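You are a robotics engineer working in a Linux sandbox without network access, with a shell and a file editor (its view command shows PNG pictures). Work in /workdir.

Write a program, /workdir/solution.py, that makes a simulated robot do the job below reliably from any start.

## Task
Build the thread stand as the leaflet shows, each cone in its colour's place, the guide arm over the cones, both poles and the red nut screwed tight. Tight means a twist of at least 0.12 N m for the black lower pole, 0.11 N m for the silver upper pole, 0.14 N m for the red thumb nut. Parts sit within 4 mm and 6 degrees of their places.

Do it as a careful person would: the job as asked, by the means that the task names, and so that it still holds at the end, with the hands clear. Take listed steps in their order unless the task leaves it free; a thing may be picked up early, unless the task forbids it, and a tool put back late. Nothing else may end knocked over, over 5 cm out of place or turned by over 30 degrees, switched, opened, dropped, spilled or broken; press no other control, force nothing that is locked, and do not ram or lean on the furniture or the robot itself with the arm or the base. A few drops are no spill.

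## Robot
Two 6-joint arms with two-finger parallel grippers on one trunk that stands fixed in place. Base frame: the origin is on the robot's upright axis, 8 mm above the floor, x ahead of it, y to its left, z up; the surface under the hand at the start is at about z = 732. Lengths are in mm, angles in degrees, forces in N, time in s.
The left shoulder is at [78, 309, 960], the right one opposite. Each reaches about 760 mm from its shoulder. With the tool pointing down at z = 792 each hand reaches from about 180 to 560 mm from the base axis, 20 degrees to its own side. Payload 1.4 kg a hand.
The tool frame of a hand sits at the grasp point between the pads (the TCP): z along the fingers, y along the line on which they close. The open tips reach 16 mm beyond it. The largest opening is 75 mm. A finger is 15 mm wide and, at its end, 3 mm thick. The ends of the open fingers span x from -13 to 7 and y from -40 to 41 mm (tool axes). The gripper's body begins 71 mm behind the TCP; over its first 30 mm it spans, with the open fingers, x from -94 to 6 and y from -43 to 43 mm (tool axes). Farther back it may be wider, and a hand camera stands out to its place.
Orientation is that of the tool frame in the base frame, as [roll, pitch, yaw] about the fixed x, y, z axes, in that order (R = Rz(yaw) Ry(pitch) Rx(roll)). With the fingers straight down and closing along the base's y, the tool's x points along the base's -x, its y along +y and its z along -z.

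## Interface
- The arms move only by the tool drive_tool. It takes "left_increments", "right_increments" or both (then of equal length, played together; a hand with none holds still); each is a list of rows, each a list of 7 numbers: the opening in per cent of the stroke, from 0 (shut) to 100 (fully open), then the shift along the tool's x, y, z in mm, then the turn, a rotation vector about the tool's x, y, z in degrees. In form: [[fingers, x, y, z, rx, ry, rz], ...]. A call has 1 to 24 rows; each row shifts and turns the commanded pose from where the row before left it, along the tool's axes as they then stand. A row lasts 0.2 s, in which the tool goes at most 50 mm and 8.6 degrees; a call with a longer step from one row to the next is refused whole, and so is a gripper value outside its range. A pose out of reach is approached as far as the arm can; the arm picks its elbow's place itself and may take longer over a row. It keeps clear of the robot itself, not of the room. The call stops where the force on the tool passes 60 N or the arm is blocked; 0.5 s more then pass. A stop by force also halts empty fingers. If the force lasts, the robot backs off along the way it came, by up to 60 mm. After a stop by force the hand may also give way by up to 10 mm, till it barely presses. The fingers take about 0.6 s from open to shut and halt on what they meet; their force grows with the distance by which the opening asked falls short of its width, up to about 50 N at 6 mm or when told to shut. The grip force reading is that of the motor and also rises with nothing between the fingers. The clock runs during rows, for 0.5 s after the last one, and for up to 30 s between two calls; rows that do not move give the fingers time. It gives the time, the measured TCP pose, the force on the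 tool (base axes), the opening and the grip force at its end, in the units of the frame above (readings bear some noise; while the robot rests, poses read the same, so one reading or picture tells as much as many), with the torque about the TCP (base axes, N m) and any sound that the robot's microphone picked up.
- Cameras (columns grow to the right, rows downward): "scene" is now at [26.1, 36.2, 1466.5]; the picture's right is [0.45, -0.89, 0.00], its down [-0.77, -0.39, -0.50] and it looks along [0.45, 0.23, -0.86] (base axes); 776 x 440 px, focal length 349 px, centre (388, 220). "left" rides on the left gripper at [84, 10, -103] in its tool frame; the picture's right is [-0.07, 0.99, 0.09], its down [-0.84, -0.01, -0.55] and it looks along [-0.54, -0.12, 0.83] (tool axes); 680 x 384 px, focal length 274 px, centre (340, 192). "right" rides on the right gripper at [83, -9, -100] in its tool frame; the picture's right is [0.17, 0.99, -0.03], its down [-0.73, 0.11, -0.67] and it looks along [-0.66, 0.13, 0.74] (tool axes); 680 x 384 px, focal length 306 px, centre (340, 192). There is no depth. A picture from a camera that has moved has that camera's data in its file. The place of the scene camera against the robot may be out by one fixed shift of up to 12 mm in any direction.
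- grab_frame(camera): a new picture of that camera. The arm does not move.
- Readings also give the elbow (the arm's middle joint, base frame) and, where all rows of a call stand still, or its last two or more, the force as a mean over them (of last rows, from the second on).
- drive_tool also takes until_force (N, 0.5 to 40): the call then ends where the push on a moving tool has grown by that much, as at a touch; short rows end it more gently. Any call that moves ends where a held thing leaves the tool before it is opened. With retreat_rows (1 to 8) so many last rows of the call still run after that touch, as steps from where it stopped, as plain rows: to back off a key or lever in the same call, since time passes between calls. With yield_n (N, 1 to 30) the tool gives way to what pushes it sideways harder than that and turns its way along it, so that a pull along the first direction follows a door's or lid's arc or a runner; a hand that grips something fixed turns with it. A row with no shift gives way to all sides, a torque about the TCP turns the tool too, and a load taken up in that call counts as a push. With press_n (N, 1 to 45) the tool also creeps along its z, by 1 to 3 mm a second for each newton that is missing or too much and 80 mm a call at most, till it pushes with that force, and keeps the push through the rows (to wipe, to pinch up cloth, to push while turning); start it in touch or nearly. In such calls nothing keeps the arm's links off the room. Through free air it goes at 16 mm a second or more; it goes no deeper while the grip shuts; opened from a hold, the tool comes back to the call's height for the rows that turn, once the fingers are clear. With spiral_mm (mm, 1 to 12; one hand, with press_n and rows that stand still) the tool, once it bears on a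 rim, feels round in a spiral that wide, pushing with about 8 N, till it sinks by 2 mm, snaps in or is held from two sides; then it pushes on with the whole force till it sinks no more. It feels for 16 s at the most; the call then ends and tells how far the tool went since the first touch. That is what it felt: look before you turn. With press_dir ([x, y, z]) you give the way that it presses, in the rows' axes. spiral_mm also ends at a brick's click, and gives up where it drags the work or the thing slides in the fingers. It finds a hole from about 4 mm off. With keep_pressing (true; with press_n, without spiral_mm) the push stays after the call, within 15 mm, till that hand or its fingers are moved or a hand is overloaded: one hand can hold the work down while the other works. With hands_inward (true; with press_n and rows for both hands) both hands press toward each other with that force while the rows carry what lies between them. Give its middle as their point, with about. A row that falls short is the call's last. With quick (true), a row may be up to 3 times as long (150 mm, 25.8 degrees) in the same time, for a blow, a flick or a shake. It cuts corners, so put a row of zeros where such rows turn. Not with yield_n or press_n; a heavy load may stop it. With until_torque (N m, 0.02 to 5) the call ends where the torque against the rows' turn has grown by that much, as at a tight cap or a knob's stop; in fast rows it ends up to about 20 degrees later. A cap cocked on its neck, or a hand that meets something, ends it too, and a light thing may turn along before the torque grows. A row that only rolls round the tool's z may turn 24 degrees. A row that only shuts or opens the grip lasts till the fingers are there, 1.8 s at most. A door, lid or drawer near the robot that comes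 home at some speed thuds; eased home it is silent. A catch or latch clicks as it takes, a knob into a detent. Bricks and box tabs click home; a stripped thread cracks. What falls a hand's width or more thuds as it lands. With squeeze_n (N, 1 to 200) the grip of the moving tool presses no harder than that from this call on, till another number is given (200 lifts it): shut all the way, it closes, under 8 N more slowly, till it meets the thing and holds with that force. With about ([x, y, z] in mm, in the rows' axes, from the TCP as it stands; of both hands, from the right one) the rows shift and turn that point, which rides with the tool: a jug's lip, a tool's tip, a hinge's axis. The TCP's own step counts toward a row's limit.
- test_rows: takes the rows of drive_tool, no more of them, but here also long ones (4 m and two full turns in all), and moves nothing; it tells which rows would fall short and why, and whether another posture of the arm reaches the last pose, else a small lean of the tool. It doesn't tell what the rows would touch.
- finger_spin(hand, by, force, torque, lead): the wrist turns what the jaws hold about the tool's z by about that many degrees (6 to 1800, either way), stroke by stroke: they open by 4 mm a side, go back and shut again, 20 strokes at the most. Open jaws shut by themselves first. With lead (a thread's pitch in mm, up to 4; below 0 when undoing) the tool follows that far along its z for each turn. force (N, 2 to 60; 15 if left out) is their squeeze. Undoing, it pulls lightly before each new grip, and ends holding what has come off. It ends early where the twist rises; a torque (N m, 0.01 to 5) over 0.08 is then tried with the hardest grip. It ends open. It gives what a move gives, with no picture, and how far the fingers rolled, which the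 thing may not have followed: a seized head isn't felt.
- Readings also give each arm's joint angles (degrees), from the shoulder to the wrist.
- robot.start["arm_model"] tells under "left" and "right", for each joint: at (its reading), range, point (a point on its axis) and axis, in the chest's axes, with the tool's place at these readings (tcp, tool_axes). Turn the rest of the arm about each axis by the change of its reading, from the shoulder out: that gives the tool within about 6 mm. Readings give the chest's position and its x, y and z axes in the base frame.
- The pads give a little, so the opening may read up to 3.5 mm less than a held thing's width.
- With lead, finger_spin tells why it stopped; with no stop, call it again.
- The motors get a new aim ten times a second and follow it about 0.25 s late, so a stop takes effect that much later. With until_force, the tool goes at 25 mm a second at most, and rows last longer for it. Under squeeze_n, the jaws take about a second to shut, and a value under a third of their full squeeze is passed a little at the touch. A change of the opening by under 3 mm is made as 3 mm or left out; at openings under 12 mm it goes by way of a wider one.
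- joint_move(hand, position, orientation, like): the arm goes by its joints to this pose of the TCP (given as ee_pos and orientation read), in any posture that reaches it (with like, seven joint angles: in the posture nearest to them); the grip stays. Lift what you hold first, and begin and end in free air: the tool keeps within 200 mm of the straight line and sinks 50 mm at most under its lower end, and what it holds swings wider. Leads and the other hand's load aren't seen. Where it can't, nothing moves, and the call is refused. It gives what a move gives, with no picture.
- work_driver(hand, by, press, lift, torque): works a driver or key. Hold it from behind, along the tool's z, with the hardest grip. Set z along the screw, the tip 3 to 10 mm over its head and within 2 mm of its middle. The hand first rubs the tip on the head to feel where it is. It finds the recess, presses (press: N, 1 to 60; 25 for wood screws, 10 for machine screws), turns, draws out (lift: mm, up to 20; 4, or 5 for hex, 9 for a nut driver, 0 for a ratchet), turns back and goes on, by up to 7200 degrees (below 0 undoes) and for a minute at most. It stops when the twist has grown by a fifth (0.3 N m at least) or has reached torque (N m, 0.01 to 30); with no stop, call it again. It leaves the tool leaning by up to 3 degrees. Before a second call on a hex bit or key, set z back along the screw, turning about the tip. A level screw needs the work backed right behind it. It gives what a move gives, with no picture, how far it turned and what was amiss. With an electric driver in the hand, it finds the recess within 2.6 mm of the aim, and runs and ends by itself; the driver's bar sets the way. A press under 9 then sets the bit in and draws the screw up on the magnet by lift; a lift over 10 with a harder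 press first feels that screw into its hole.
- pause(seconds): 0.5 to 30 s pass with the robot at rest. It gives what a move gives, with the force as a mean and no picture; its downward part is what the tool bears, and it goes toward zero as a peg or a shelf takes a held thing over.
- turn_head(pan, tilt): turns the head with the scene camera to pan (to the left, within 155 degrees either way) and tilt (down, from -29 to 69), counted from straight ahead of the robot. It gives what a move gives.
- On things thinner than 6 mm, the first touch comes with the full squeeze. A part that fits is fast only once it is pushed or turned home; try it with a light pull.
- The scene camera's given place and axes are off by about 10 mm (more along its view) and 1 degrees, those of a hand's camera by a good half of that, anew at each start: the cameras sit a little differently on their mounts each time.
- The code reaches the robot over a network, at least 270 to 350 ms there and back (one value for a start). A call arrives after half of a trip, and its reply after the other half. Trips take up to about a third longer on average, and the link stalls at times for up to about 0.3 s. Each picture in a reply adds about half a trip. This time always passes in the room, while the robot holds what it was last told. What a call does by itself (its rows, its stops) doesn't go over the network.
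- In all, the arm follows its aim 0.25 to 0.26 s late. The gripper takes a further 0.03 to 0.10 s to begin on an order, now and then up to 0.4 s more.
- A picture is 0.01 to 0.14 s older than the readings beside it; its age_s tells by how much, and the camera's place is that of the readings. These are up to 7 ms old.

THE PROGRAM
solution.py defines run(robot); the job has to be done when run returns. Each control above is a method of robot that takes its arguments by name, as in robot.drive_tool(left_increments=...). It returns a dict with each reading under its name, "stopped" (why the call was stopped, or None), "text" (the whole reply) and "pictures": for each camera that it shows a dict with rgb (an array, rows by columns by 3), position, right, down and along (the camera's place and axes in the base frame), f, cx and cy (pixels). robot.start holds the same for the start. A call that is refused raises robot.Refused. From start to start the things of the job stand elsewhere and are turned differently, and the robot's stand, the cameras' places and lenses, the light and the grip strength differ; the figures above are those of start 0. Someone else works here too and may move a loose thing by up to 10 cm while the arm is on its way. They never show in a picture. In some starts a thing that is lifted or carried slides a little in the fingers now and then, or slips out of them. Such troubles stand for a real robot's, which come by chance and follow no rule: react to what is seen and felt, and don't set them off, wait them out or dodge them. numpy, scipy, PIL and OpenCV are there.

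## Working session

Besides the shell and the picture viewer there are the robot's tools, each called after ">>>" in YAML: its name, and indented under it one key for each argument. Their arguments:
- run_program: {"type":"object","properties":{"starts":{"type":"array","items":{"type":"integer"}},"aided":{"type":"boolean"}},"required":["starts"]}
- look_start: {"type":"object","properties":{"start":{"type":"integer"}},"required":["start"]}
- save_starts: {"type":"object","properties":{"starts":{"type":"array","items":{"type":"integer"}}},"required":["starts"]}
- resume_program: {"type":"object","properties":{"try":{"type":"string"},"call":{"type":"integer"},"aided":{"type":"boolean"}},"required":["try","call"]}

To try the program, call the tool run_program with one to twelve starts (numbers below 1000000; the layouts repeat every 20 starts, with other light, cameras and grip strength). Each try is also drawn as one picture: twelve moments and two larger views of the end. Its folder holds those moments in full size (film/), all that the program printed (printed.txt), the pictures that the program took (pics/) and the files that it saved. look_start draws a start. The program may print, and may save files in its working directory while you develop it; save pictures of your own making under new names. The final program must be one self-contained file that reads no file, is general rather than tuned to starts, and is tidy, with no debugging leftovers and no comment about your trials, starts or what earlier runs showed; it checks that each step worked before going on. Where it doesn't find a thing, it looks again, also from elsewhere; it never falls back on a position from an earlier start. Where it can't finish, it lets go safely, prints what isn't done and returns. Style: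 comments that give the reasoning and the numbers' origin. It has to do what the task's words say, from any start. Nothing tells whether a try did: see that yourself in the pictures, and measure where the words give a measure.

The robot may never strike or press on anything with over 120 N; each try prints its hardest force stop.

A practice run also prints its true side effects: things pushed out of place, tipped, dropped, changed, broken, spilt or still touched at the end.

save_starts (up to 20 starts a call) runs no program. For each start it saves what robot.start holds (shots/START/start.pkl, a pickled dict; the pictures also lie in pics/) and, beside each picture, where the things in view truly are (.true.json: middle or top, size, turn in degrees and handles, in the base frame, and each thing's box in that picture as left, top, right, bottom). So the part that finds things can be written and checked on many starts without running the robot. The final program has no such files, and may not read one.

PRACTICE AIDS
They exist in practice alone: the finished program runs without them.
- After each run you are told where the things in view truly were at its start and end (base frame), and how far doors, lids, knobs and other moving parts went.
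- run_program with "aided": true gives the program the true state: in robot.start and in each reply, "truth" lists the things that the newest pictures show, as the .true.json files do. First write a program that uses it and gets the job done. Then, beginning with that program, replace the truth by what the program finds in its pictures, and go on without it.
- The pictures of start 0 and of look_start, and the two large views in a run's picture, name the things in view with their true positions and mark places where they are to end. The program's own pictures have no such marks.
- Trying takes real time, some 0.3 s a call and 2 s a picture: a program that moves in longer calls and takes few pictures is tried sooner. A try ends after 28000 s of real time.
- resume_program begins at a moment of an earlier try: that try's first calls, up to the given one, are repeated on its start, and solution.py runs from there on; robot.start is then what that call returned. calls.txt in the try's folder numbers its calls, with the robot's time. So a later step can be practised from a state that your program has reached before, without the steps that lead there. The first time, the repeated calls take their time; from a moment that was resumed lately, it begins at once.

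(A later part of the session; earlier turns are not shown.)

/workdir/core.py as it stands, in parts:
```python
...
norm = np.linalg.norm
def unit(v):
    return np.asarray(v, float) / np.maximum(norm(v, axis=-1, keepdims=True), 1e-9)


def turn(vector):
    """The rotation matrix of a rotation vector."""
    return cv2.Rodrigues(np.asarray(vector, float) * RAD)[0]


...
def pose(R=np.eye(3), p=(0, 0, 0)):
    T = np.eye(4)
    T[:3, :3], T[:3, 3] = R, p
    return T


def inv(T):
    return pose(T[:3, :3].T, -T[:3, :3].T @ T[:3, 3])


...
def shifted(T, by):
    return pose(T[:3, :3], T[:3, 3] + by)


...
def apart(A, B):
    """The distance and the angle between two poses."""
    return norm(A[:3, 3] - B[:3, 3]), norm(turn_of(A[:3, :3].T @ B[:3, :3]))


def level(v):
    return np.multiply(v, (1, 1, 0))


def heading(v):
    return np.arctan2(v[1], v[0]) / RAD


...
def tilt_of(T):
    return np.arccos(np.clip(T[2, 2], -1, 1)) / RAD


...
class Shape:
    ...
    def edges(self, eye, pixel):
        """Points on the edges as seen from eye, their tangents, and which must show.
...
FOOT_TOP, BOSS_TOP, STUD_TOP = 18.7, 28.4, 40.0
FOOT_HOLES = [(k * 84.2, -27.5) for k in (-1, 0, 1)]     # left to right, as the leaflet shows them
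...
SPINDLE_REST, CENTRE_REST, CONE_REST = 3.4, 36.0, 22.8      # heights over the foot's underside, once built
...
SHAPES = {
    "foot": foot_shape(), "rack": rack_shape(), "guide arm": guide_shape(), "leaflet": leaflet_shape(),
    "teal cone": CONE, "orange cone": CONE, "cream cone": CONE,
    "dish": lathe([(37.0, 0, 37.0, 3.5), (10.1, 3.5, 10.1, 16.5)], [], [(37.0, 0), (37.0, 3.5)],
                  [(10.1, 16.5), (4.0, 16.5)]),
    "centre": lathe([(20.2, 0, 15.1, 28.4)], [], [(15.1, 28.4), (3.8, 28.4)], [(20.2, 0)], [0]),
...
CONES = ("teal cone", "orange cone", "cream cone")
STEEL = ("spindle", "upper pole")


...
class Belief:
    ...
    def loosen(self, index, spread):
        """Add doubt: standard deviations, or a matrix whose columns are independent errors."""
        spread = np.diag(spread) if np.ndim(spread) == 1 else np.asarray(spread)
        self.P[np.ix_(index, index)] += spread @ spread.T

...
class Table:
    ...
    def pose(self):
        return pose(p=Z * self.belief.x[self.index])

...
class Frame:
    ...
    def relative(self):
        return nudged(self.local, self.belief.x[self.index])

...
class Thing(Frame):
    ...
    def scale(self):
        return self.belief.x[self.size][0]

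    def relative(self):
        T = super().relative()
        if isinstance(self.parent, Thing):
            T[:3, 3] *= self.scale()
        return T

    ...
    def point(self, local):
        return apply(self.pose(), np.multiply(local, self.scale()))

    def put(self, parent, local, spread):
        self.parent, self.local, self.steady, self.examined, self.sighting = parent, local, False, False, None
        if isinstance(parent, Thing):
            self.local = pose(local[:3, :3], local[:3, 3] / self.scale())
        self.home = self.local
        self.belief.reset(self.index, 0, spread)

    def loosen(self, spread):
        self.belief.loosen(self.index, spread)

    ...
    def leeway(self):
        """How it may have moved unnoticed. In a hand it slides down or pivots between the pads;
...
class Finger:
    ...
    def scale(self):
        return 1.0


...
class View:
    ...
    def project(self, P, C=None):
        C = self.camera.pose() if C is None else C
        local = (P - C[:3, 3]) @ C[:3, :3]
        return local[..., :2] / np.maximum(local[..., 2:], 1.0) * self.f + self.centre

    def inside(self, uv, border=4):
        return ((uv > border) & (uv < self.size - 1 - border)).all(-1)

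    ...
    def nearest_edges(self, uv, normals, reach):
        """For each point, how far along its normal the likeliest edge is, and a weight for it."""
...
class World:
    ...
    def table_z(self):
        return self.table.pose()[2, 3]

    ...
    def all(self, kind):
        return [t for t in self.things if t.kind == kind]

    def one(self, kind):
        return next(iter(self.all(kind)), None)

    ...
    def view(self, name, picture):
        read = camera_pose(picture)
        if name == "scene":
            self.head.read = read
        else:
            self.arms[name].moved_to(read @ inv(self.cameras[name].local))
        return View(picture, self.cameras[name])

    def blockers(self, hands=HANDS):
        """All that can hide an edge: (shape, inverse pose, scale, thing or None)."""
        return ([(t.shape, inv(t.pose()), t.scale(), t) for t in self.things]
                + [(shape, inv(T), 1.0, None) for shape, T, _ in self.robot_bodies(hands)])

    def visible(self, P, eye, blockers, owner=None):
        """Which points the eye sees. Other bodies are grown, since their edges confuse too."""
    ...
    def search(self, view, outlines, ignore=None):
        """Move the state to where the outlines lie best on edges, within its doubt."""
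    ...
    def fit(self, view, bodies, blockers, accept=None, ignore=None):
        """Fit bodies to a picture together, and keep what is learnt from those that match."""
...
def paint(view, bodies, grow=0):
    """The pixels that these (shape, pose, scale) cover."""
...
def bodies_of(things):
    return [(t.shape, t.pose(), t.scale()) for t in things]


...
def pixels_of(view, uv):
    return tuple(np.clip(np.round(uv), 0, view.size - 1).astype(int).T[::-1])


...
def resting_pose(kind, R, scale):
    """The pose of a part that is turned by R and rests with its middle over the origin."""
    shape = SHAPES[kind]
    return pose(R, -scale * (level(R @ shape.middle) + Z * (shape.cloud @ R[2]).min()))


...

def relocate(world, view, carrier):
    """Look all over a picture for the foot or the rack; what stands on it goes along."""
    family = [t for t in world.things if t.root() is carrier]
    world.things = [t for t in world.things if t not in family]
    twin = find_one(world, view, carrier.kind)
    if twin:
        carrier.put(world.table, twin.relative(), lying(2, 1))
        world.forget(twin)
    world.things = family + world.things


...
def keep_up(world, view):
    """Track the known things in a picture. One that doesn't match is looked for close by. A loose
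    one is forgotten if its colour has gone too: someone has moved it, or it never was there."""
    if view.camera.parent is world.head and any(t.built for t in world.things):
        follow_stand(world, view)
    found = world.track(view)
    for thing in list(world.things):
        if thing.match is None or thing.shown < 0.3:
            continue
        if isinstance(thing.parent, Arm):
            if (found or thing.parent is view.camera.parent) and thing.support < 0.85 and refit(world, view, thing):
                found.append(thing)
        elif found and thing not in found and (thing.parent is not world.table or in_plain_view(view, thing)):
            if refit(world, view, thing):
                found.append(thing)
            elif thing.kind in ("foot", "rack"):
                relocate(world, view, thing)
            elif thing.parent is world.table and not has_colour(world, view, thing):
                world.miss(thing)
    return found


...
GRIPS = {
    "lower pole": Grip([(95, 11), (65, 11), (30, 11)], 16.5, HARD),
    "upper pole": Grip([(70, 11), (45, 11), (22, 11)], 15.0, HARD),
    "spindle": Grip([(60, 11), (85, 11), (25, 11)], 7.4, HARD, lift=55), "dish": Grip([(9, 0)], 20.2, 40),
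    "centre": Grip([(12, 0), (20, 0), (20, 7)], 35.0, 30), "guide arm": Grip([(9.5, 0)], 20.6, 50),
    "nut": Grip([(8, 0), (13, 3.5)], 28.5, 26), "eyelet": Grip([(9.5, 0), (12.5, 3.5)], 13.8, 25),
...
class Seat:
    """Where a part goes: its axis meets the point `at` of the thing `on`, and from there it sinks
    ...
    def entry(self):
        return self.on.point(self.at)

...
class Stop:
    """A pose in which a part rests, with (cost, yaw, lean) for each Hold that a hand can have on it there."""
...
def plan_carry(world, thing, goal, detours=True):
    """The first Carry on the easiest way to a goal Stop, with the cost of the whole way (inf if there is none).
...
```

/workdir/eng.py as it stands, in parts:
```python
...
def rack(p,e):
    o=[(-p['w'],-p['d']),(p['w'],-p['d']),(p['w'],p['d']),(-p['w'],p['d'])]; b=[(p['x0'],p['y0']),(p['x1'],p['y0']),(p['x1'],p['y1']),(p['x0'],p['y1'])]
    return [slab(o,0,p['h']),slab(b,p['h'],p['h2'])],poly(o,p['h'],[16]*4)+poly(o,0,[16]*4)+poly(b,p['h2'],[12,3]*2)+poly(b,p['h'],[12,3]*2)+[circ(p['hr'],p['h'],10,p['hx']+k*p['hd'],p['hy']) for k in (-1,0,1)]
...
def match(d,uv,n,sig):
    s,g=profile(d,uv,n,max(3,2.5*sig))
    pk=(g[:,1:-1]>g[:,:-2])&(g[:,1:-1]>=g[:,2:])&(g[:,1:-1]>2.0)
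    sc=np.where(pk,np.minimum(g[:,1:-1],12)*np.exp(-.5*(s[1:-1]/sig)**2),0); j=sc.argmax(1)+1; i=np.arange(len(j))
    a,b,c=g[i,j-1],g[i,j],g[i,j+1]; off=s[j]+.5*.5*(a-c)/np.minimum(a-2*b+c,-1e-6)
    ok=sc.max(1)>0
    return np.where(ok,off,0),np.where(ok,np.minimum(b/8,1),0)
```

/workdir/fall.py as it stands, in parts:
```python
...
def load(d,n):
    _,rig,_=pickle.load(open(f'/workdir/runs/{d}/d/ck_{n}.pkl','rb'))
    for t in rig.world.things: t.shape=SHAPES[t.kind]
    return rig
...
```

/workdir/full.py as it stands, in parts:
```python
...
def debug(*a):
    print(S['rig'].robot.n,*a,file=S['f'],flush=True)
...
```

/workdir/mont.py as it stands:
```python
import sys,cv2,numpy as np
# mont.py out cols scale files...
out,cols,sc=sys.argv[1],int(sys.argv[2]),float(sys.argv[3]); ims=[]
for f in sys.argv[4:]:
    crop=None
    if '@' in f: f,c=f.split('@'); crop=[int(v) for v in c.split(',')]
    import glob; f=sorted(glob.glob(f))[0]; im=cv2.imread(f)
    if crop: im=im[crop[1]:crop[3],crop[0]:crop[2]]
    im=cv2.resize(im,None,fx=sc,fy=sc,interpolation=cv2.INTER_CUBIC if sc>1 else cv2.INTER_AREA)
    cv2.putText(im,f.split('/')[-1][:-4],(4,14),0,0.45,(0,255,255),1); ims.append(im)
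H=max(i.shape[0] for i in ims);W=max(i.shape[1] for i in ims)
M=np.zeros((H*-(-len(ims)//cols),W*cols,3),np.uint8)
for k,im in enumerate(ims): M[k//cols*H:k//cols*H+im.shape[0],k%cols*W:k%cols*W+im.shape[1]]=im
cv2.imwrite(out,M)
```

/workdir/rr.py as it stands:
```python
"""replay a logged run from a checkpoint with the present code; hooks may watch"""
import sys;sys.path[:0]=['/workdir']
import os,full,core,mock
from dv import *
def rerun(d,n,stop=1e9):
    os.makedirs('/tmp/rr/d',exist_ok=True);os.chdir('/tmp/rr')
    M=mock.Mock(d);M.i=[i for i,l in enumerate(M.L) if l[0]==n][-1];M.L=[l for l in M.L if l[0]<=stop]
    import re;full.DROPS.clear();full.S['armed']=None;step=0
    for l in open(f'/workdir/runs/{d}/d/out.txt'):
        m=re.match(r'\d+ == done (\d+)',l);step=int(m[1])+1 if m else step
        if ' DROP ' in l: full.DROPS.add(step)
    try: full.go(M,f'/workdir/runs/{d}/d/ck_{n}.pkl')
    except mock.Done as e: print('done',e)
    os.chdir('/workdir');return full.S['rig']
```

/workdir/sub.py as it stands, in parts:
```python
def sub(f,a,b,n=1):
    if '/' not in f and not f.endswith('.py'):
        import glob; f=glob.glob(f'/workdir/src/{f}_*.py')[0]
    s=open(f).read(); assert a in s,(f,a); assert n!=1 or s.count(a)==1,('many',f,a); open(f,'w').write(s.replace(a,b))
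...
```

View /workdir/m.png

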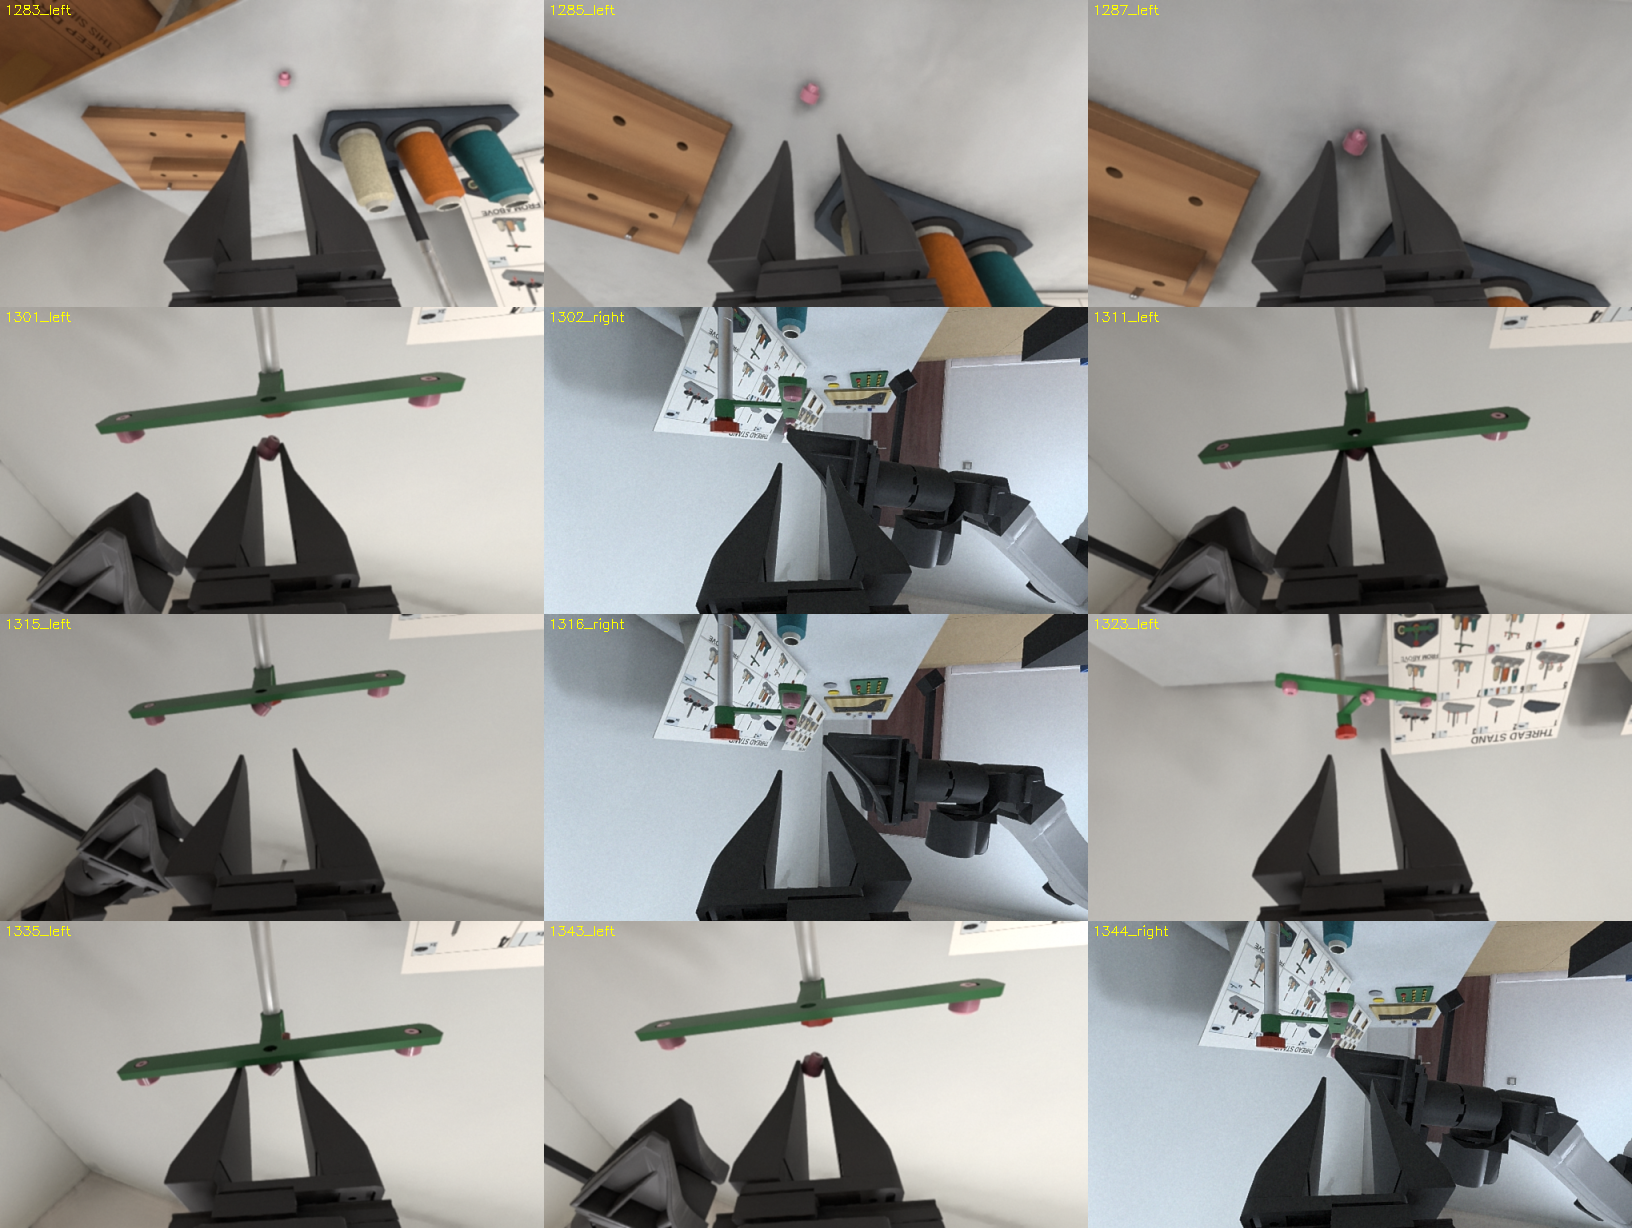

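```bash
cd /workdir && cat mock.py rec.py lg.py; cat runs/035_start514/printed.txt | cut -c1-120; for d in runs/0{18,19,27,30,34}_*; do awk -v d=$d '/== done 0 /{ } /size/{match($0,/size \[[0-9. ]*\]/); s=substr($0,RSTART+5,RLENGTH-5)} /== done 24/{f=1} /== done 27/{f=0} f&&/ hover /{g=g" "$NF} END{if(g)print d,s,g}' $d/d/out.txt; done
```

```text
"""re-run the program that made a run on its logged replies (same code => same calls)"""
import pickle,cv2
class Done(BaseException): pass
class Mock:
    class Refused(Exception): pass
    def __init__(s,d):
        s.d=d;f=open(f'/workdir/runs/{d}/d/log.pkl','rb');s.L=[]
        while True:
            try: s.L.append(pickle.load(f))
            except EOFError: break
        s.i=0;s.n=s.L[0][0];s.start=s.load(s.L[0][3])
    def load(s,r):
        r=dict(r);r['pictures']={c:dict(p,rgb=cv2.imread(f'/workdir/runs/{s.d}/'+p['rgb'])[...,::-1]) for c,p in r['pictures'].items()};return r
    def __getattr__(s,name):
        def f(**kw):
            s.i+=1
            if s.i>=len(s.L): raise Done('end')
            s.n,nm,k,r=s.L[s.i]
            if nm!=name or k.get('camera')!=kw.get('camera'): raise Done(('diverged',s.n,nm,name))
            return s.load(r)
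        return f
"""practice harness: records calls, saves pictures/overlays, checkpoints"""
import os,pickle,time,cv2,numpy as np
class Rec:
    def __init__(s,robot,n0=0,verbose=False):
        s.robot=robot;s.start=robot.start;s.Refused=robot.Refused;s.n=n0;s.verbose=verbose;os.makedirs('d',exist_ok=True);s.log=open('d/log.pkl','wb');s.dump('start',{},robot.start)
    def dump(s,name,kw,r):
        r=dict(r);P={}
        for c,p in r.get('pictures',{}).items():
            P[c]=dict(p);P[c]['rgb']=f'd/{s.n:04d}_{c}.png';cv2.imwrite(P[c]['rgb'],p['rgb'][...,::-1])
        r['pictures']=P;pickle.dump((s.n,name,kw,r),s.log);s.log.flush()
    def __getattr__(s,name):
        def f(**kw):
            r=getattr(s.robot,name)(**kw);s.n+=1;s.dump(name,kw,r);return r
        return f
def save(rig,name):
    robot=rig.robot;rig.robot=None;pickle.dump((robot.n,rig),open(f'd/ck_{name}.pkl','wb'));rig.robot=robot;print('checkpoint',name,robot.n)
def load(robot,path):
    n,rig=pickle.load(open(path,'rb'));rig.robot=Rec(robot,n);return rig
def say(rig,h,tag=''):
    r=rig.reply;extra=[l for l in r['text'].split('\n') if not l.startswith(('left','right','chest','head','t:')) and l.strip()]
    print(rig.robot.n,tag,'p',rig.arms[h].pose()[:3,3]-[0,0,rig.world.table_z()],'F',r[h+'_force'],r[h+'_ft_torque'],'gap',r[h+'_finger_gap'],r[h+'_finger_force'],r['stopped'] or '',' | '.join(extra)[:300])
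def show(rig,v,tag=''):
    import dv;cv2.imwrite(f'd/o{rig.robot.n:04d}{tag}.png',dv.overlay(rig.world,v))
from dv import *
import sys
def readlog(d):
    f=open(f'/workdir/runs/{d}/d/log.pkl','rb');L=[]
    while True:
        try: L.append(pickle.load(f))
        except EOFError: return L
def follow(logs,h,lo=0,hi=1e9):
    C=None
    for n,name,kw,r in logs:
        if name=='start':
            if C is None: C=read_pose(r,h)
            continue
        if name=='grab_frame': continue
        rows=kw.get(h+'_increments',[])
        for row in rows: C=C@pose(turn(row[4:]),row[1:4])
        T=read_pose(r,h)
        if lo<=n<=hi and (rows or name=='pause'): print(n,name[:5],len(rows),'q',joints_for(h,T),'q-cmd',joints_for(h,T)-joints_for(h,C),'p-cmd',T[:3,3]-C[:3,3])
if __name__=='__main__':
    follow(sum([readlog(d) for d in sys.argv[1].split(',')],[]),sys.argv[2],*map(int,sys.argv[3:]))
Trying again: the left hand is blocked
Trying again: no hand can bring the spindle to its seat
Trying again: no hand can bring the spindle to its seat
Trying again: the spindle slipped out of the fingers
Trying again: the spindle slipped out of the fingers
Trying again: the spindle slipped out of the fingers
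Trying again: the spindle slipped out of the fingers
Trying again: the spindle slipped out of the fingers
Stopped: the spindle slipped out of the fingers. Not done: the spindles, the dishes, the centres, the cones, the upper p
runs/019_start119 [1.01]  13.1 13.1 13.1
runs/019_start120 [1.]  12.4 12.7
runs/019_start129 [0.99]  13.3 12.2
runs/019_start133 [1.03]  13.6 12.9
runs/019_start135 [1.02]  13.0 12.8
runs/019_start167 [1.02]  13.0 13.5
runs/019_start7 [1.02]  12.9
runs/027_start129 [0.99]  13.0 12.2
runs/027_start134 [1.03]  12.9 13.7
runs/027_start136 [0.99]  13.1 12.3
runs/027_start137 [1.]  12.6 13.3
runs/027_start200 [1.]  13.3 13.3 13.3 12.5 12.5
runs/027_start202 [0.99]  12.6 13.1
runs/027_start204 [0.98]  12.4 12.4
runs/027_start7 [1.02]  12.9 12.9
runs/030_start407 [1.02]  12.7 13.6 12.7 12.7
runs/030_start409 [0.99]  12.7 12.5 13.0
runs/030_start413 [1.02]  13.6 12.8 13.8
runs/030_start414 [1.02]  13.7 12.7 12.7
runs/030_start415 [1.03]  13.4 13.4 13.4 13.0 13.4
runs/030_start419 [1.01]  13.2 13.4 13.0
runs/030_start420 [1.]  13.2 12.4 13.2
```

```bash
cd /workdir && cat > p.py <<'E'
import re,glob,collections,numpy as np,core
K={4:'lower pole',18:'upper pole',20:'guide arm',21:'nut'}
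for a,k in((6,'spindle'),(9,'dish'),(12,'centre'),(15,'teal cone'),(25,'eyelet')):
    for i in range(3):K[a+i]=k
R=collections.defaultdict(list);M=collections.defaultdict(list)
for f in glob.glob('runs/0*/d/out.txt'):
    step=0;s=None
    for l in open(f):
        m=re.search(r'size \[([\d.]+)',l)
        if m:s=float(m[1])
        m=re.match(r'\d+ == done (\d+)',l);step=int(m[1])+1 if m else step
        if ' hover [' in l and s and step in K:
            R[K[step]].append(float(l.split()[-1])-core.GRIPS[K[step]].width*s);M[K[step]].append(float(re.search(r' m ([\d.]+)',l)[1]))
for k,v in R.items():print(k,len(v),np.percentile(v,[0,5,50,95,100]).round(1),np.percentile(M[k],[0,5,50]).round(2))
import cv2
for n in (1200,1259,1301,1343,1411,1434):
    f=glob.glob(f'runs/035_start515/pics/{n}_*.png')[0];im=cv2.imread(f)[...,1].astype(float)
    row=im[285,290:400];t=(row.max()+row.min())/2;print(f[-14:],np.clip((row-row.min())/(row.max()-row.min())*1.4-.2,0,1).sum().round(1))
E
python3 p.py
```

```text
lower pole 22 [-0.6 -0.5 -0.3 -0.1 -0.1] [0.83 0.84 0.96]
spindle 136 [-1.4 -1.3 -0.8 12.4 13.1] [0.75 0.84 0.94]
dish 105 [-0.9 -0.8 -0.5 16.5 17.6] [0.56 0.87 0.96]
centre 112 [-1.9 -0.7  1.6  9.5 11.5] [0.55 0.7  0.92]
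teal cone 86 [-32.8 -31.9  -0.7   0.5   0.6] [0.63 0.69 0.87]
upper pole 19 [-1.1 -1.1 -0.8 -0.6 -0.4] [0.75 0.88 0.96]
guide arm 33 [-1.2 -1.2 -0.5  9.1  9.3] [0.73 0.73 0.86]
nut 15 [0.1 0.2 0.9 1.3 1.3] [0.64 0.67 0.87]
eyelet 57 [-1.5 -1.4 -1.  -0.5 -0.3] [0.61 0.64 0.78]
1200_right.png 28.3
/1259_left.png 32.1
/1301_left.png 35.7
/1343_left.png 36.1
/1411_left.png 23.7
/1434_left.png 22.3
```

```bash
cd /workdir && for d in runs/0{19,27,30}_*; do awk -v d=$d '/== done 24/{f=1} /== done 27/{f=0} f&&/ left \[/{sub(/F .*/,"");printf "%s|", $0} END{print ""}' $d/d/out.txt | tr -s ' ' | sed "s/left//g;s/^/${d#runs\/} /"; done | grep '|' | cut -c1-170; for s in 483 485 486 490; do echo $s; awk '/== done 5/{f=1} /== done 6/{f=0} f' runs/034_start$s/d/out.txt | cut -c1-110 | tr -s ' ' | head -12; done
```

```text
019_start119 1162  [ 0.58 -0.16 -4.36] m 0.51 |1209  [-0.07 -0.25 -4.54] m 0.79 |
019_start120 1118  [ 0.23 -0.22 -4.8 ] m 0.81 |1190  [ 0.88 -0.08 -4.59] m 0.89 |
019_start129 1546  [ 0.63 0.2 -4.54] m 0.95 |1612  [ 0.29 0.73 -4.52] m 0.85 |
019_start133 1288  [ 0.58 0.72 -4.19] m 0.78 |1326  [-0.05 0.22 -4.12] m 0.68 |
019_start135 1072  [ 0.56 -0.07 -4.48] m 0.81 |1134  [ 0.59 -0.75 -4.68] m 0.82 |
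019_start167 1199  [ 0.04 0.17 -5.1 ] m 0.82 |1263  [ 0.66 -0.14 -4.5 ] m 0.75 |
019_start7 1158  [-0.22 -0.5 -4.21] m 0.68 |
027_start129 1199  [ 0.13 0.17 -4.64] m 0.77 |1230  [ 0.66 -0.66 -4.32] m 0.83 |
027_start134 1112  [ 0.25 -1.05 -3.06] m 0.70 |1151  [ 0.55 -0.05 -4.55] m 0.83 |
027_start136 1195  [-0.21 0.48 -4.56] m 0.96 |1226  [ 0.18 0.61 -4.24] m 0.86 |
027_start137 1204  [ 0.66 0.36 -4.91] m 0.65 |1243  [ 0.01 0.09 -4.96] m 0.96 |
027_start200 1166  [ 0.68 0.12 -4.17] m 0.79 |1244  [ 0.44 0.44 -4.18] m 0.70 |
027_start202 1085  [-0.37 -0.68 -4.38] m 0.75 |1118  [-0.01 0.77 -4.53] m 0.82 |
027_start204 1142  [ 0.56 0.56 -4.54] m 0.93 |1178  [ 0.51 -0.42 -3.97] m 0.89 |
027_start7 1119  [ 0.52 -0.43 -4.45] m 0.74 |1180  [ 0.16 -0.82 -4.8 ] m 0.96 |
030_start407 1218  [ 0.26 0.36 -4.57] m 0.80 |1282  [ 1. -0.34 -5.03] m 0.72 |1367  [-0.34 0.03 -5.48] m 0.88 |
030_start409 1239  [ 0.7 0.08 -4.06] m 0.73 |1279  [-0.1 0.8 -4.11] m 0.58 |1317  [-0.33 -0.09 -4.43] m 0.69 |
030_start413 1262  [ 0.68 0.57 -4.35] m 0.69 |1293  [ 0.16 -0.16 -4.23] m 0.76 |1326  [ 0.48 -0.4 -4.61] m 0.65 |
030_start414 1225  [ 0.69 0.97 -7.48] m 0.69 |1259  [ 0.39 0.27 -4.42] m 0.82 |1324  [-0.66 -0.07 -4.74] m 0.71 |
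030_start415 1176  [ 0.82 0.02 -4.45] m 0.72 |1212  [ 0.67 -0.41 -4.55] m 0.81 |1242  [ 0.08 -0.04 -4.91] m 0.89 |
030_start419 1168  [ 0.46 -0.45 -4.68] m 0.71 |1206  [-0.29 0.17 -4.95] m 0.61 |1245  [ 0.28 0.24 -4.35] m 0.72 |
030_start420 1065  [-0.01 -0.25 -3.37] m 0.82 |1168  [-0.44 -0.6 -4.51] m 0.96 |1202  [ 0.97 0.04 -4.74] m 0.81 |
483
252 == done 5 screw lower pole t=465 real 431 cpu 33
254 spindle [ 508.9 -123.62 752.71] 6 Hold(hand='left', height=60, bite=11, pitch=45, side=None) True
261 approach -0.4
288 hover [ 0.2 -0.31 2.61] m 0.96 F [-2.3, 1.0, -0.9] 6.5
290 !! DROP at hover spindle 6.5
291 lower 6 [1.8 0.79 2.58] m 0.96 F [-0.6, -0.3, 10.2] 6.5
292 stir 6 [3.05 1.15 3.12] m 0.96 F [-6.4, 2.1, 8.3] 6.5
295 refit spindle 5.4 mm 0.3 deg 0.50>0.94
295 rest [ 1.77 -0.05 0.09] m 1.00 F [4.2, -1.9, 3.4] 6.5
299 refit spindle 3.8 mm 1.9 deg 0.80>1.00
301 refit spindle 10.8 mm 4.2 deg 0.78>0.99
303 hover [-0.03 0.14 2.89] m 1.00 F [-9.2, 2.3, -0.9] 6.5
485
214 == done 5 screw lower pole t=396 real 414 cpu 38
216 spindle [ 411.33 -235.78 740.18] 5 Hold(hand='left', height=60, bite=11, pitch=45, side=None) True
223 approach 0.8
224 refit spindle 1.2 mm 1.1 deg 0.40>0.79
237 hover [-0.41 0.02 3.72] m 0.89 F [0.5, -1.2, 2.1] 6.7
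239 !! DROP at hover spindle 6.7
240 lower 6 [-0.55 -0.52 1.5 ] m 0.89 F [-5.4, 3.6, 14.7] 6.7
241 stir 6 [ 0.5 -0.72 1.91] m 0.89 F [-4.0, 2.2, 11.7] 6.7
244 rest [ 0.68 -0.21 3.8 ] m 0.91 F [4.1, -2.3, 0.5] 6.7
258 hover [-0.65 -0.28 2.88] m 0.87 F [1.4, -1.9, -0.4] 6.7
259 lower 6 [ 0.16 -0.5 1.02] m 0.87 F [-4.2, 2.6, 13.1] 6.7
260 stir 6 [1.68 0.45 1.38] m 0.87 F [-3.1, 0.7, 11.8] 6.7
486
214 == done 5 screw lower pole t=404 real 414 cpu 38
216 spindle [ 488.89 -120.06 744.72] 2 Hold(hand='left', height=60, bite=11, pitch=36, side=None) True
223 approach 0.1
247 hover [-1.59 -0.32 3.39] m 0.92 F [-0.7, 1.0, -0.7] 5.9
249 !! DROP at hover spindle 5.9
250 lower 6 [-1.14 -1.34 1.09] m 0.92 F [-4.3, 2.4, 16.5] 5.9
251 stir 6 [ 3.6 -0.37 0.97] m 0.92 F [-5.5, 3.1, 10.1] 5.9
253 refit spindle 5.2 mm 3.3 deg 0.76>0.95
254 rest [ 0.08 -0.3 -1.2 ] m 1.00 F [-4.0, 2.5, -0.3] 5.9
267 hover [-0.85 0.08 2.63] m 0.88 F [2.7, -3.1, -0.6] 5.9
268 lower 6 [-0.6 0.13 -2.29] m 0.88 F [-1.6, 0.3, 8.3] 5.9
269 stir 6 [ 0.57 0.52 -2.07] m 0.88 F [-1.8, -0.6, 5.5] 5.9
490
197 == done 5 screw lower pole t=378 real 370 cpu 34
199 spindle [501.77 -90.3 752.2 ] 1 Hold(hand='left', height=60, bite=11, pitch=36, side=None) True
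206 approach 3.1
222 hover [-0.68 -0.46 2.8 ] m 0.93 F [0.2, 1.0, 1.2] 6.3
224 !! DROP at hover spindle 5.9
225 lower 6 [ 0.42 -0.24 0.47] m 0.93 F [-4.6, 2.1, 14.3] 5.9
226 stir 6 [2.33 0.57 1.23] m 0.93 F [-1.2, -0.8, 12.7] 5.9
228 refit lower pole 0.5 mm 1.4 deg 0.51>0.96
229 refit spindle 5.1 mm 3.5 deg 0.54>0.95
229 rest [ 0.45 -0.98 -0.82] m 0.94 F [-2.8, 1.5, 6.1] 5.9
232 refit lower pole 0.6 mm 1.5 deg 0.58>0.87
235 refit lower pole 0.7 mm 1.4 deg 0.51>0.98
```

```bash
cd /workdir && ls runs/035_start514/pics/*.png | sed 's/.*\///;s/.png//' | sort -n | awk -F_ '$1>255 && $1<520' | tr '\n' ' ' | sed 's/_left/L/g;s/_right/R/g;s/_scene/S/g'
```

```text
258S 259L 268S 269L 284S 288L 290L 292L 305L 306R 308L 315L 316R 320L 324S 328L 330L 332L 349L 350R 352L 365S 366S 367S 369L 371L 373L 376L 378L 380L 382L 392L 399L 401L 403L 405L 409L 411L 413L 424L 425R 427L 434L 435R 438L 441S 444R 446R 448R 462R 468R 470R 472R 474R 476S 477S 478S 479S 481S 483S 485S 488L 491S 492S 493S 495L 497L 499L 501S 503L 505L 507L 510L 512L 514L 
```

```bash
cd /workdir && P=runs/035_start514/pics; python3 mont.py m.png 3 0.7 $P/349_left.png $P/392_left.png $P/441_scene.png $P/448_right.png $P/462_right.png $P/468_right.png $P/474_right.png $P/477_scene.png $P/514_left.png
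```

```text
(no output)
```

View /workdir/m.png

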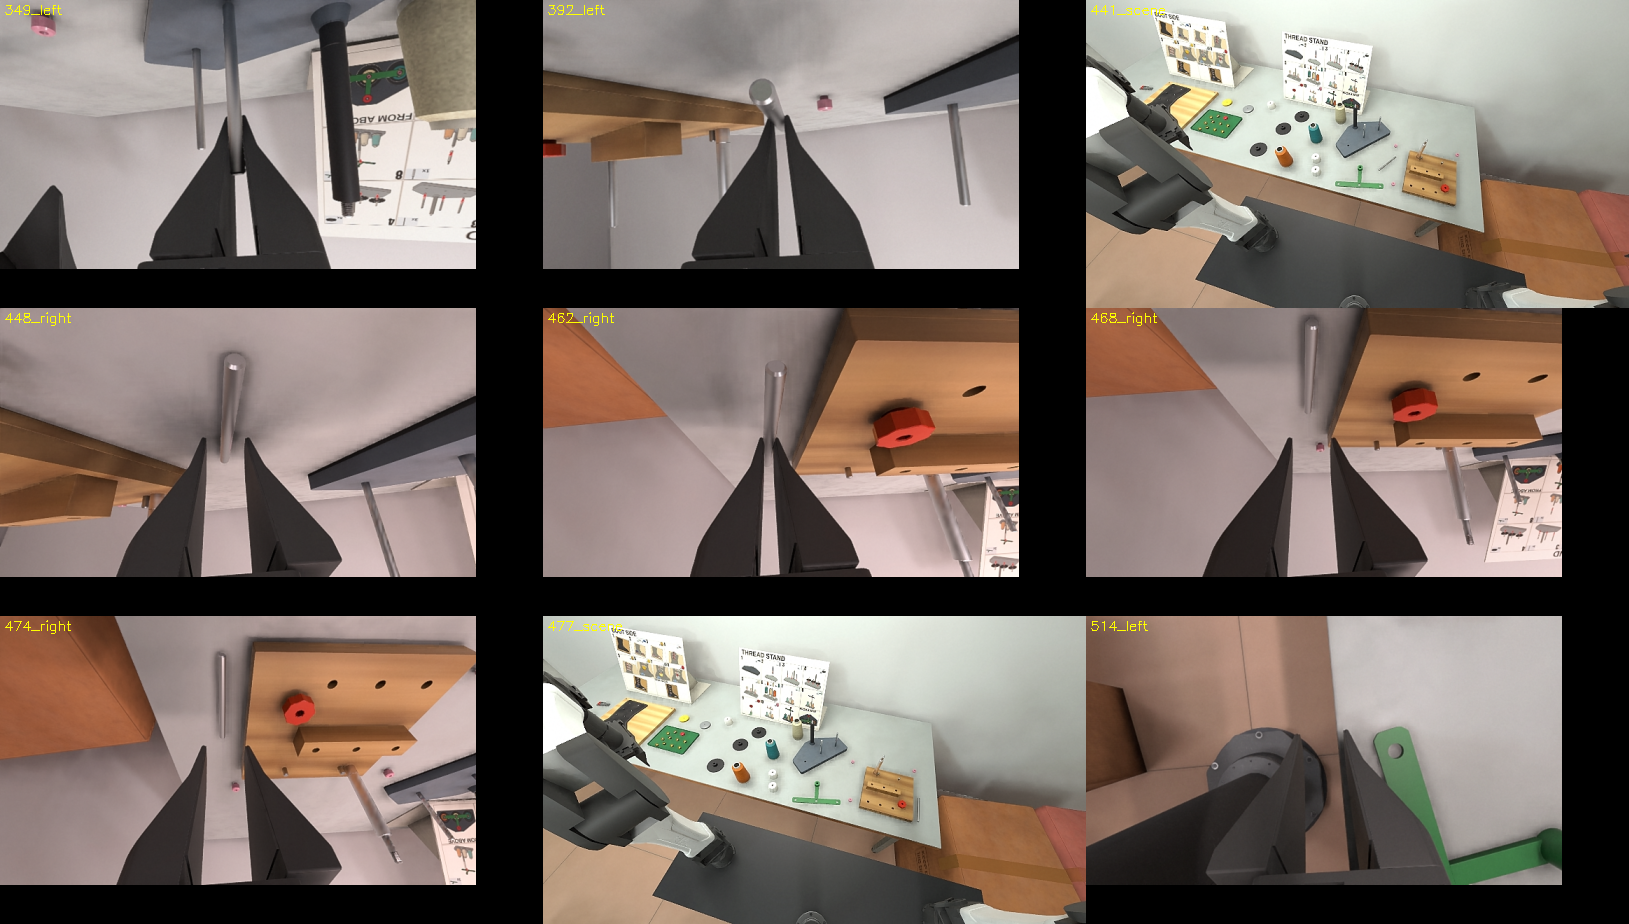

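```bash
cd /workdir && cat src/[a-y]_*.py > core.py; grep "== done [678] " runs/030_start414/d/out.txt; cat > p.py <<'E'
import pickle,glob,re,time
from dv import *
import core
core.debug=lambda *a:print(*a)
n=[l.split()[0] for l in open('runs/030_start414/d/out.txt') if '== done 7 ' in l][0]
_,rig,res=pickle.load(open(f'runs/030_start414/d/ck_{n}.pkl','rb'));w=rig.world;w.tried=[]
for t in w.things:t.shape=SHAPES[t.kind]
foot=w.one('foot');rack=w.one('rack');print(foot.pose()[:3,3],rack.pose()[:3,3],heading(rack.pose()[:3,1]),rack.shape.high,rack.shape.low if hasattr(rack.shape,'low') else '')
sp=[t for t in w.all('spindle') if not t.built][0]
seats=[Seat("spindle", foot, (*at, FOOT_TOP), FOOT_TOP - SPINDLE_REST) for at in FOOT_HOLES]
seat=max(seats,key=lambda s:min(norm(s.entry()-t.pose()[:3,3]) for t in w.all('spindle') if t.built))
goal=Stop(w,sp,seat.pose(sp,seat.free),seat.free+18)
def show(s): return {(h,z):(min(k.pitch for k in s.ways if k[:2]==(h,z)),max(k.pitch for k in s.ways if k[:2]==(h,z))) for h,z in {k[:2] for k in s.ways}}
print('goal',seat.entry(),show(goal))
for d in (12,16,22):
  for dy in (-6,0,6):
    p=rack.point([rack.shape.high[0]+d+3.7,-25,0]);R=turn(Z*(heading(rack.pose()[:3,1])+dy))@turn(Y*90)
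    T=shifted(resting_pose('spindle',R,sp.scale()),level(p)+Z*w.table_z());sp.put(w.table,inv(w.table.pose())@T,np.zeros(6))
    c=plan_carry(w,sp,goal);print(d,dy,p,'%.0f'%c.cost,c.hold,c.target is goal,show(c.source))
E
python3 p.py 2>&1 | sed 's/np.int64//g' | cut -c1-330
```

```text
376 == done 6 fit_part spindle t=611 real 539 cpu 45
409 == done 7 fit_part spindle t=672 real 596 cpu 51
449 == done 8 fit_part spindle t=742 real 675 cpu 58
[603.88 146.47 740.57] [ 455.73 -195.35  740.24] -1.6328609486966414 [100.4  98.   45.4] [-100.4  -98.     0. ]
goal [521.34 184.41 759.74] {('right', 25): (56, 56), ('right', 60): (51, 72), ('left', 25): (54, 56), ('left', 60): (-42, 72), ('left', 85): (-42, 78), ('right', 85): (51, 78)}
12 -6 [ 426.7  -313.63  740.24] inf None True {}
12 0 [ 426.7  -313.63  740.24] inf None True {}
12 6 [ 426.7  -313.63  740.24] inf None True {}
Traceback (most recent call last):
  File "/workdir/p.py", line 19, in <module>
    c=plan_carry(w,sp,goal);print(d,dy,p,'%.0f'%c.cost,c.hold,c.target is goal,show(c.source))
  File "/workdir/core.py", line 2204, in plan_carry
    stops = table_stops(world, thing, rests(thing))
  File "/workdir/core.py", line 2183, in table_stops
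    for T in free_poses(world, thing, turn(Z * spin) @ turn(Y * tilt))]
             ~~~~~~~~~~^^^^^^^^^^^^^^^^^^^^^^^^^^^^^^^^^^^^^^^^^^^^^^^
  File "/workdir/core.py", line 2169, in free_poses
    if max(depth_in(patch, spot) for patch in world.table_patches) > 25 + thing.shape.radius:
                                              ^^^^^^^^^^^^^^^^^^^
AttributeError: 'World' object has no attribute 'table_patches'
```

```bash
cd /workdir && cp -r src src_bak10 && cat sub.py; sed -n 118,141p src/b_shapes.py; cat > p.py <<'E'
from sub import *
sub('e','''def relocate(world, view, carrier):''','''def follow_slide(world, view, rod):
    """A rod that has slid down in the fingers still lies on its old side edges. So see whether they run on below it."""
    eye, P = view.camera.pose()[:3, 3], rod.point(np.outer(np.arange(1, 46), -Z))
    side = unit(np.cross(P[-1] - P[0], P[0] - eye)) * rod.shape.solids[0].r0 * rod.scale()
    left, right = view.project(P - side), view.project(P + side)
    others = paint(view, bodies_of([t for t in world.things if t.kind in RODS and t is not rod]), 2)
    shows = world.visible(P, eye, world.blockers(), rod)
    for uv in (left, right):
        offset, weight = view.nearest_edges(uv, unit(right - left), 1.0)
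        shows &= (np.abs(offset) < 1.2) & (weight > 0.4) & view.inside(uv) & ~others[pixels_of(view, uv)]
    run = np.cumsum(shows - 0.6)
    if run.max() > 1.8:     # some 5 mm of edges; a smaller slide is within the fit's reach
        debug("slid", rod.kind, run.argmax() + 1, "%.1f" % run.max())
        rod.local = rod.local @ pose(p=-Z * (run.argmax() + 1))
        rod.loosen(0.5 * rod.leeway()[:, 6:])
        world.fit(view, [rod], world.blockers())


def relocate(world, view, carrier):''')
sub('e','''                found.append(thing)
        elif found and thing not in found''','''                found.append(thing)
            if thing in found and thing.kind in RODS and tilt_of(thing.pose()) < 15:
                follow_slide(world, view, thing)
        elif found and thing not in found''')
sub('b','''STEEL = ("spindle", "upper pole")''','''STEEL = ("spindle", "upper pole")
RODS = (*STEEL, "lower pole")''')
E
python3 p.py; cat src/[a-y]_*.py > core.py; cat > p2.py <<'E'
import sys,re
from rr import *
_fs=core.follow_slide
def fs(w,v,t):
    x,P,L,m,s=w.belief.x.copy(),w.belief.P.copy(),t.local,t.match,t.support;_fs(w,v,t);N[0]+=1
    if t.local is not L: print(full.S['rig'].robot.n,t.kind,'own' if v.camera.parent is t.parent else 'other','%.1f'%apart(L,t.relative())[0],'%.2f>%.2f'%(s,t.support),end=' | ')
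    w.belief.x,w.belief.P,t.local,t.match,t.support=x,P,L,m,s
core.follow_slide=fs
for d in sys.argv[1:]:
    cks={int(m[2]):int(m[1]) for m in re.finditer(r'(\d+) == done (\d+)',open(f'runs/{d}/d/out.txt').read())}
    for st in (4,6,7,8,18):
        if st in cks:
            N=[0];print(d,st,end=': ');full.HOVER.clear();full.HOVER.update([6]);rerun(d,cks[st-1],cks[st]);print('  looks',N[0])
E
(python3 p2.py 034_start483 034_start485 034_start481 > o1.txt &  python3 p2.py 034_start486 034_start490 034_start482 > o2.txt; wait); cat o1.txt o2.txt | tr '\n' ' ' | sed 's/034_/\n/g' | cut -c1-420
```

```text
def sub(f,a,b,n=1):
    if '/' not in f and not f.endswith('.py'):
        import glob; f=glob.glob(f'/workdir/src/{f}_*.py')[0]
    s=open(f).read(); assert a in s,(f,a); assert n!=1 or s.count(a)==1,('many',f,a); open(f,'w').write(s.replace(a,b))
def cut(f,a,b,new):
    "replace from marker a up to (not including) marker b (None: end)"
    if '/' not in f and not f.endswith('.py'):
        import glob; f=glob.glob(f'/workdir/src/{f}_*.py')[0]
    s=open(f).read(); i=s.index(a); j=len(s) if b is None else s.index(b,i+1); open(f,'w').write(s[:i]+new+s[j:])
    lines = [line for corners in (sheet, plan) for line in zip(corners, np.roll(corners, -1, axis=0))]
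    return Shape([Hull([*sheet, (-223.5, 165, 0), (223.5, 165, 0)])], lines=lines, step=14.0)


CONE = lathe([(25.5, 0, 25.0, 9.6), (27.5, 9.6, 21.5, 93.2), (21.5, 93.2, 13.8, 98.0), (13.8, 98.0, 13.0, 104.8)],
             [1], [(27.5, 9.6), (21.5, 93.2), (10.4, 104.8)], [(13.8, 98.0), (13.0, 104.8)])
SHAPES = {
    "foot": foot_shape(), "rack": rack_shape(), "guide arm": guide_shape(), "leaflet": leaflet_shape(),
    "teal cone": CONE, "orange cone": CONE, "cream cone": CONE,
    "dish": lathe([(37.0, 0, 37.0, 3.5), (10.1, 3.5, 10.1, 16.5)], [], [(37.0, 0), (37.0, 3.5)],
                  [(10.1, 16.5), (4.0, 16.5)]),
    "centre": lathe([(20.2, 0, 15.1, 28.4)], [], [(15.1, 28.4), (3.8, 28.4)], [(20.2, 0)], [0]),
    "eyelet": lathe([(3.8, 0, 3.8, 4.3), (6.9, 4.3, 6.9, 13.0)], [1], [(6.9, 4.3), (6.9, 13.0)],
                    [(3.8, 0), (2.5, 13.6), (2.5, -0.1)], [0]),
    "nut": lathe([(8.0, 0, 8.0, 5.1), (14.5, 5.1, 14.5, 15.6)], [1], [(14.5, 5.1), (14.5, 15.6), (3.6, 15.6)],
                 [(8.0, 0)], [0]),
    "spindle": lathe([(3.7, 0, 3.7, SPINDLE_LENGTH)], [0], [], [(3.7, 0.6), (3.7, SPINDLE_LENGTH - 0.6)]),
    "lower pole": lathe([(8.25, 0, 8.25, LOWER_SHOULDER), (3.65, LOWER_SHOULDER, 3.65, LOWER_TOP)], [0, 1],
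                        [(8.25, 0), (8.25, LOWER_SHOULDER)], [(3.65, LOWER_TOP - 0.6)]),
    "upper pole": lathe([(7.5, 0, 7.5, UPPER_SHOULDER), (3.65, UPPER_SHOULDER, 3.65, UPPER_TOP)], [0, 1],
                        [], [(7.5, 0), (7.5, UPPER_SHOULDER), (3.65, UPPER_TOP - 0.6)]),
}
CONES = ("teal cone", "orange cone", "cream cone")
STEEL = ("spindle", "upper pole")

start483 4: done end   looks 5 
start483 6: done ('diverged', 277, 'grab_frame', 'drive_tool')   looks 0 
start483 7: done end   looks 5 
start483 8: done end   looks 5 
start485 4: done end   looks 5 
start485 6: done ('diverged', 233, 'grab_frame', 'drive_tool')   looks 0 
start485 7: done end   looks 13 
start485 8: done end   looks 4 
start481 4: done end   looks 5 
start481 6: done ('diverged', 242, 'grab_frame', 'drive_tool')   looks 0 
start481 7: done end   looks 5 
start481 8: done end   looks 9 
start486 4: done end   looks 5 
start486 6: done ('diverged', 239, 'grab_frame', 'drive_tool')   looks 0 
start486 7: done end   looks 4 
start486 8: done end   looks 4 
start490 4: done end   looks 5 
start490 6: done ('diverged', 217, 'grab_frame', 'drive_tool')   looks 0 
start490 7: done end   looks 5 
start490 8: done end   looks 4 
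start490 18: done end   looks 5 
start482 4: done end   looks 5 
start482 6: done ('diverged', 250, 'grab_frame', 'drive_tool')   looks 0 
start482 7: done end   looks 3 
start482 8: done end   looks 5 
start482 18: done end   looks 5 
```

```bash
cd /workdir && sed -i "s/if ' DROP ' in l:/if ' DROP ' in l and 'at hover' not in l:/" rr.py && sed -i 's/for st in (4,6,7,8,18)/for st in (6,)/' p2.py; (python3 p2.py 034_start483 034_start485 034_start481 > o1.txt &  python3 p2.py 034_start486 034_start490 034_start482 > o2.txt; wait); cat o1.txt o2.txt | tr '\n' ' ' | sed 's/034_/\n/g' | cut -c1-620; for s in 485 486; do awk '/== done 5/{f=1} /== done 6/{f=0} f' runs/034_start$s/d/out.txt | grep "refit sp\|rest\|!!" | cut -c1-50 | tr -s ' ' | head -14 | tr '\n' ';'; echo; done
```

```text
start483 6: done end   looks 15 
start485 6: 247 spindle own 9.7 0.70>0.86 | 248 spindle other 9.6 0.85>0.91 | 250 spindle own 10.3 0.72>0.86 | done end   looks 35 
start481 6: done end   looks 2 
start486 6: 258 spindle other 6.6 0.91>0.96 | 295 spindle other 7.4 0.84>0.94 | done end   looks 35 
start490 6: done end   looks 24 
start482 6: done end   looks 5 
224 refit spindle 1.2 mm 1.1 deg 0.40>0.79;239 !! DROP at hover spindle 6.7;244 rest [ 0.68 -0.21 3.8 ] m 0.91 F [4.1, -2.;263 refit spindle 5.0 mm 2.1 deg 0.44>0.90;263 rest [ 0.33 -0.04 -0.63] m 0.91 F [1.9, -1.;280 refit spindle 7.6 mm 5.9 deg 0.44>0.97;280 rest [ 0.3 -0.13 -1.95] m 0.97 F [-7.1, 3.;296 refit spindle 7.5 mm 5.3 deg 0.53>0.94;296 rest [ 0.22 0.11 -4.22] m 0.94 F [4.5, -2.;305 refit spindle 7.2 mm 5.4 deg 0.43>1.00;305 rest [ 0.29 0.03 -2.86] m 1.00 F [-2.9, 1.;312 refit spindle 2.8 mm 2.1 deg 0.41>0.95;312 rest [ 0.34 0.25 -2.73] m 0.97 F [-1.6, 2.;316 !! Trying again: the spindle has turned in the;
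249 !! DROP at hover spindle 5.9;253 refit spindle 5.2 mm 3.3 deg 0.76>0.95;254 rest [ 0.08 -0.3 -1.2 ] m 1.00 F [-4.0, 2.;272 rest [ 0.66 0.13 -1.29] m 0.95 F [2.9, -1.;291 rest [-0.17 0.03 -0.9 ] m 0.95 F [2.8, -2.;306 rest [ 0.2 0.39 -0.89] m 0.89 F [-0.1, 0.;322 rest [ 0.38 0.43 -0.14] m 0.94 F [1.1, -2.;336 rest [ 1.01 0.28 -0.24] m 0.92 F [0.8, -1.;351 refit spindle 8.2 mm 2.1 deg 0.79>0.96;352 refit spindle 5.4 mm 4.9 deg 0.66>0.97;352 rest [ -0.4 -0.09 -13.63] m 0.97 F [-3.2,;
```

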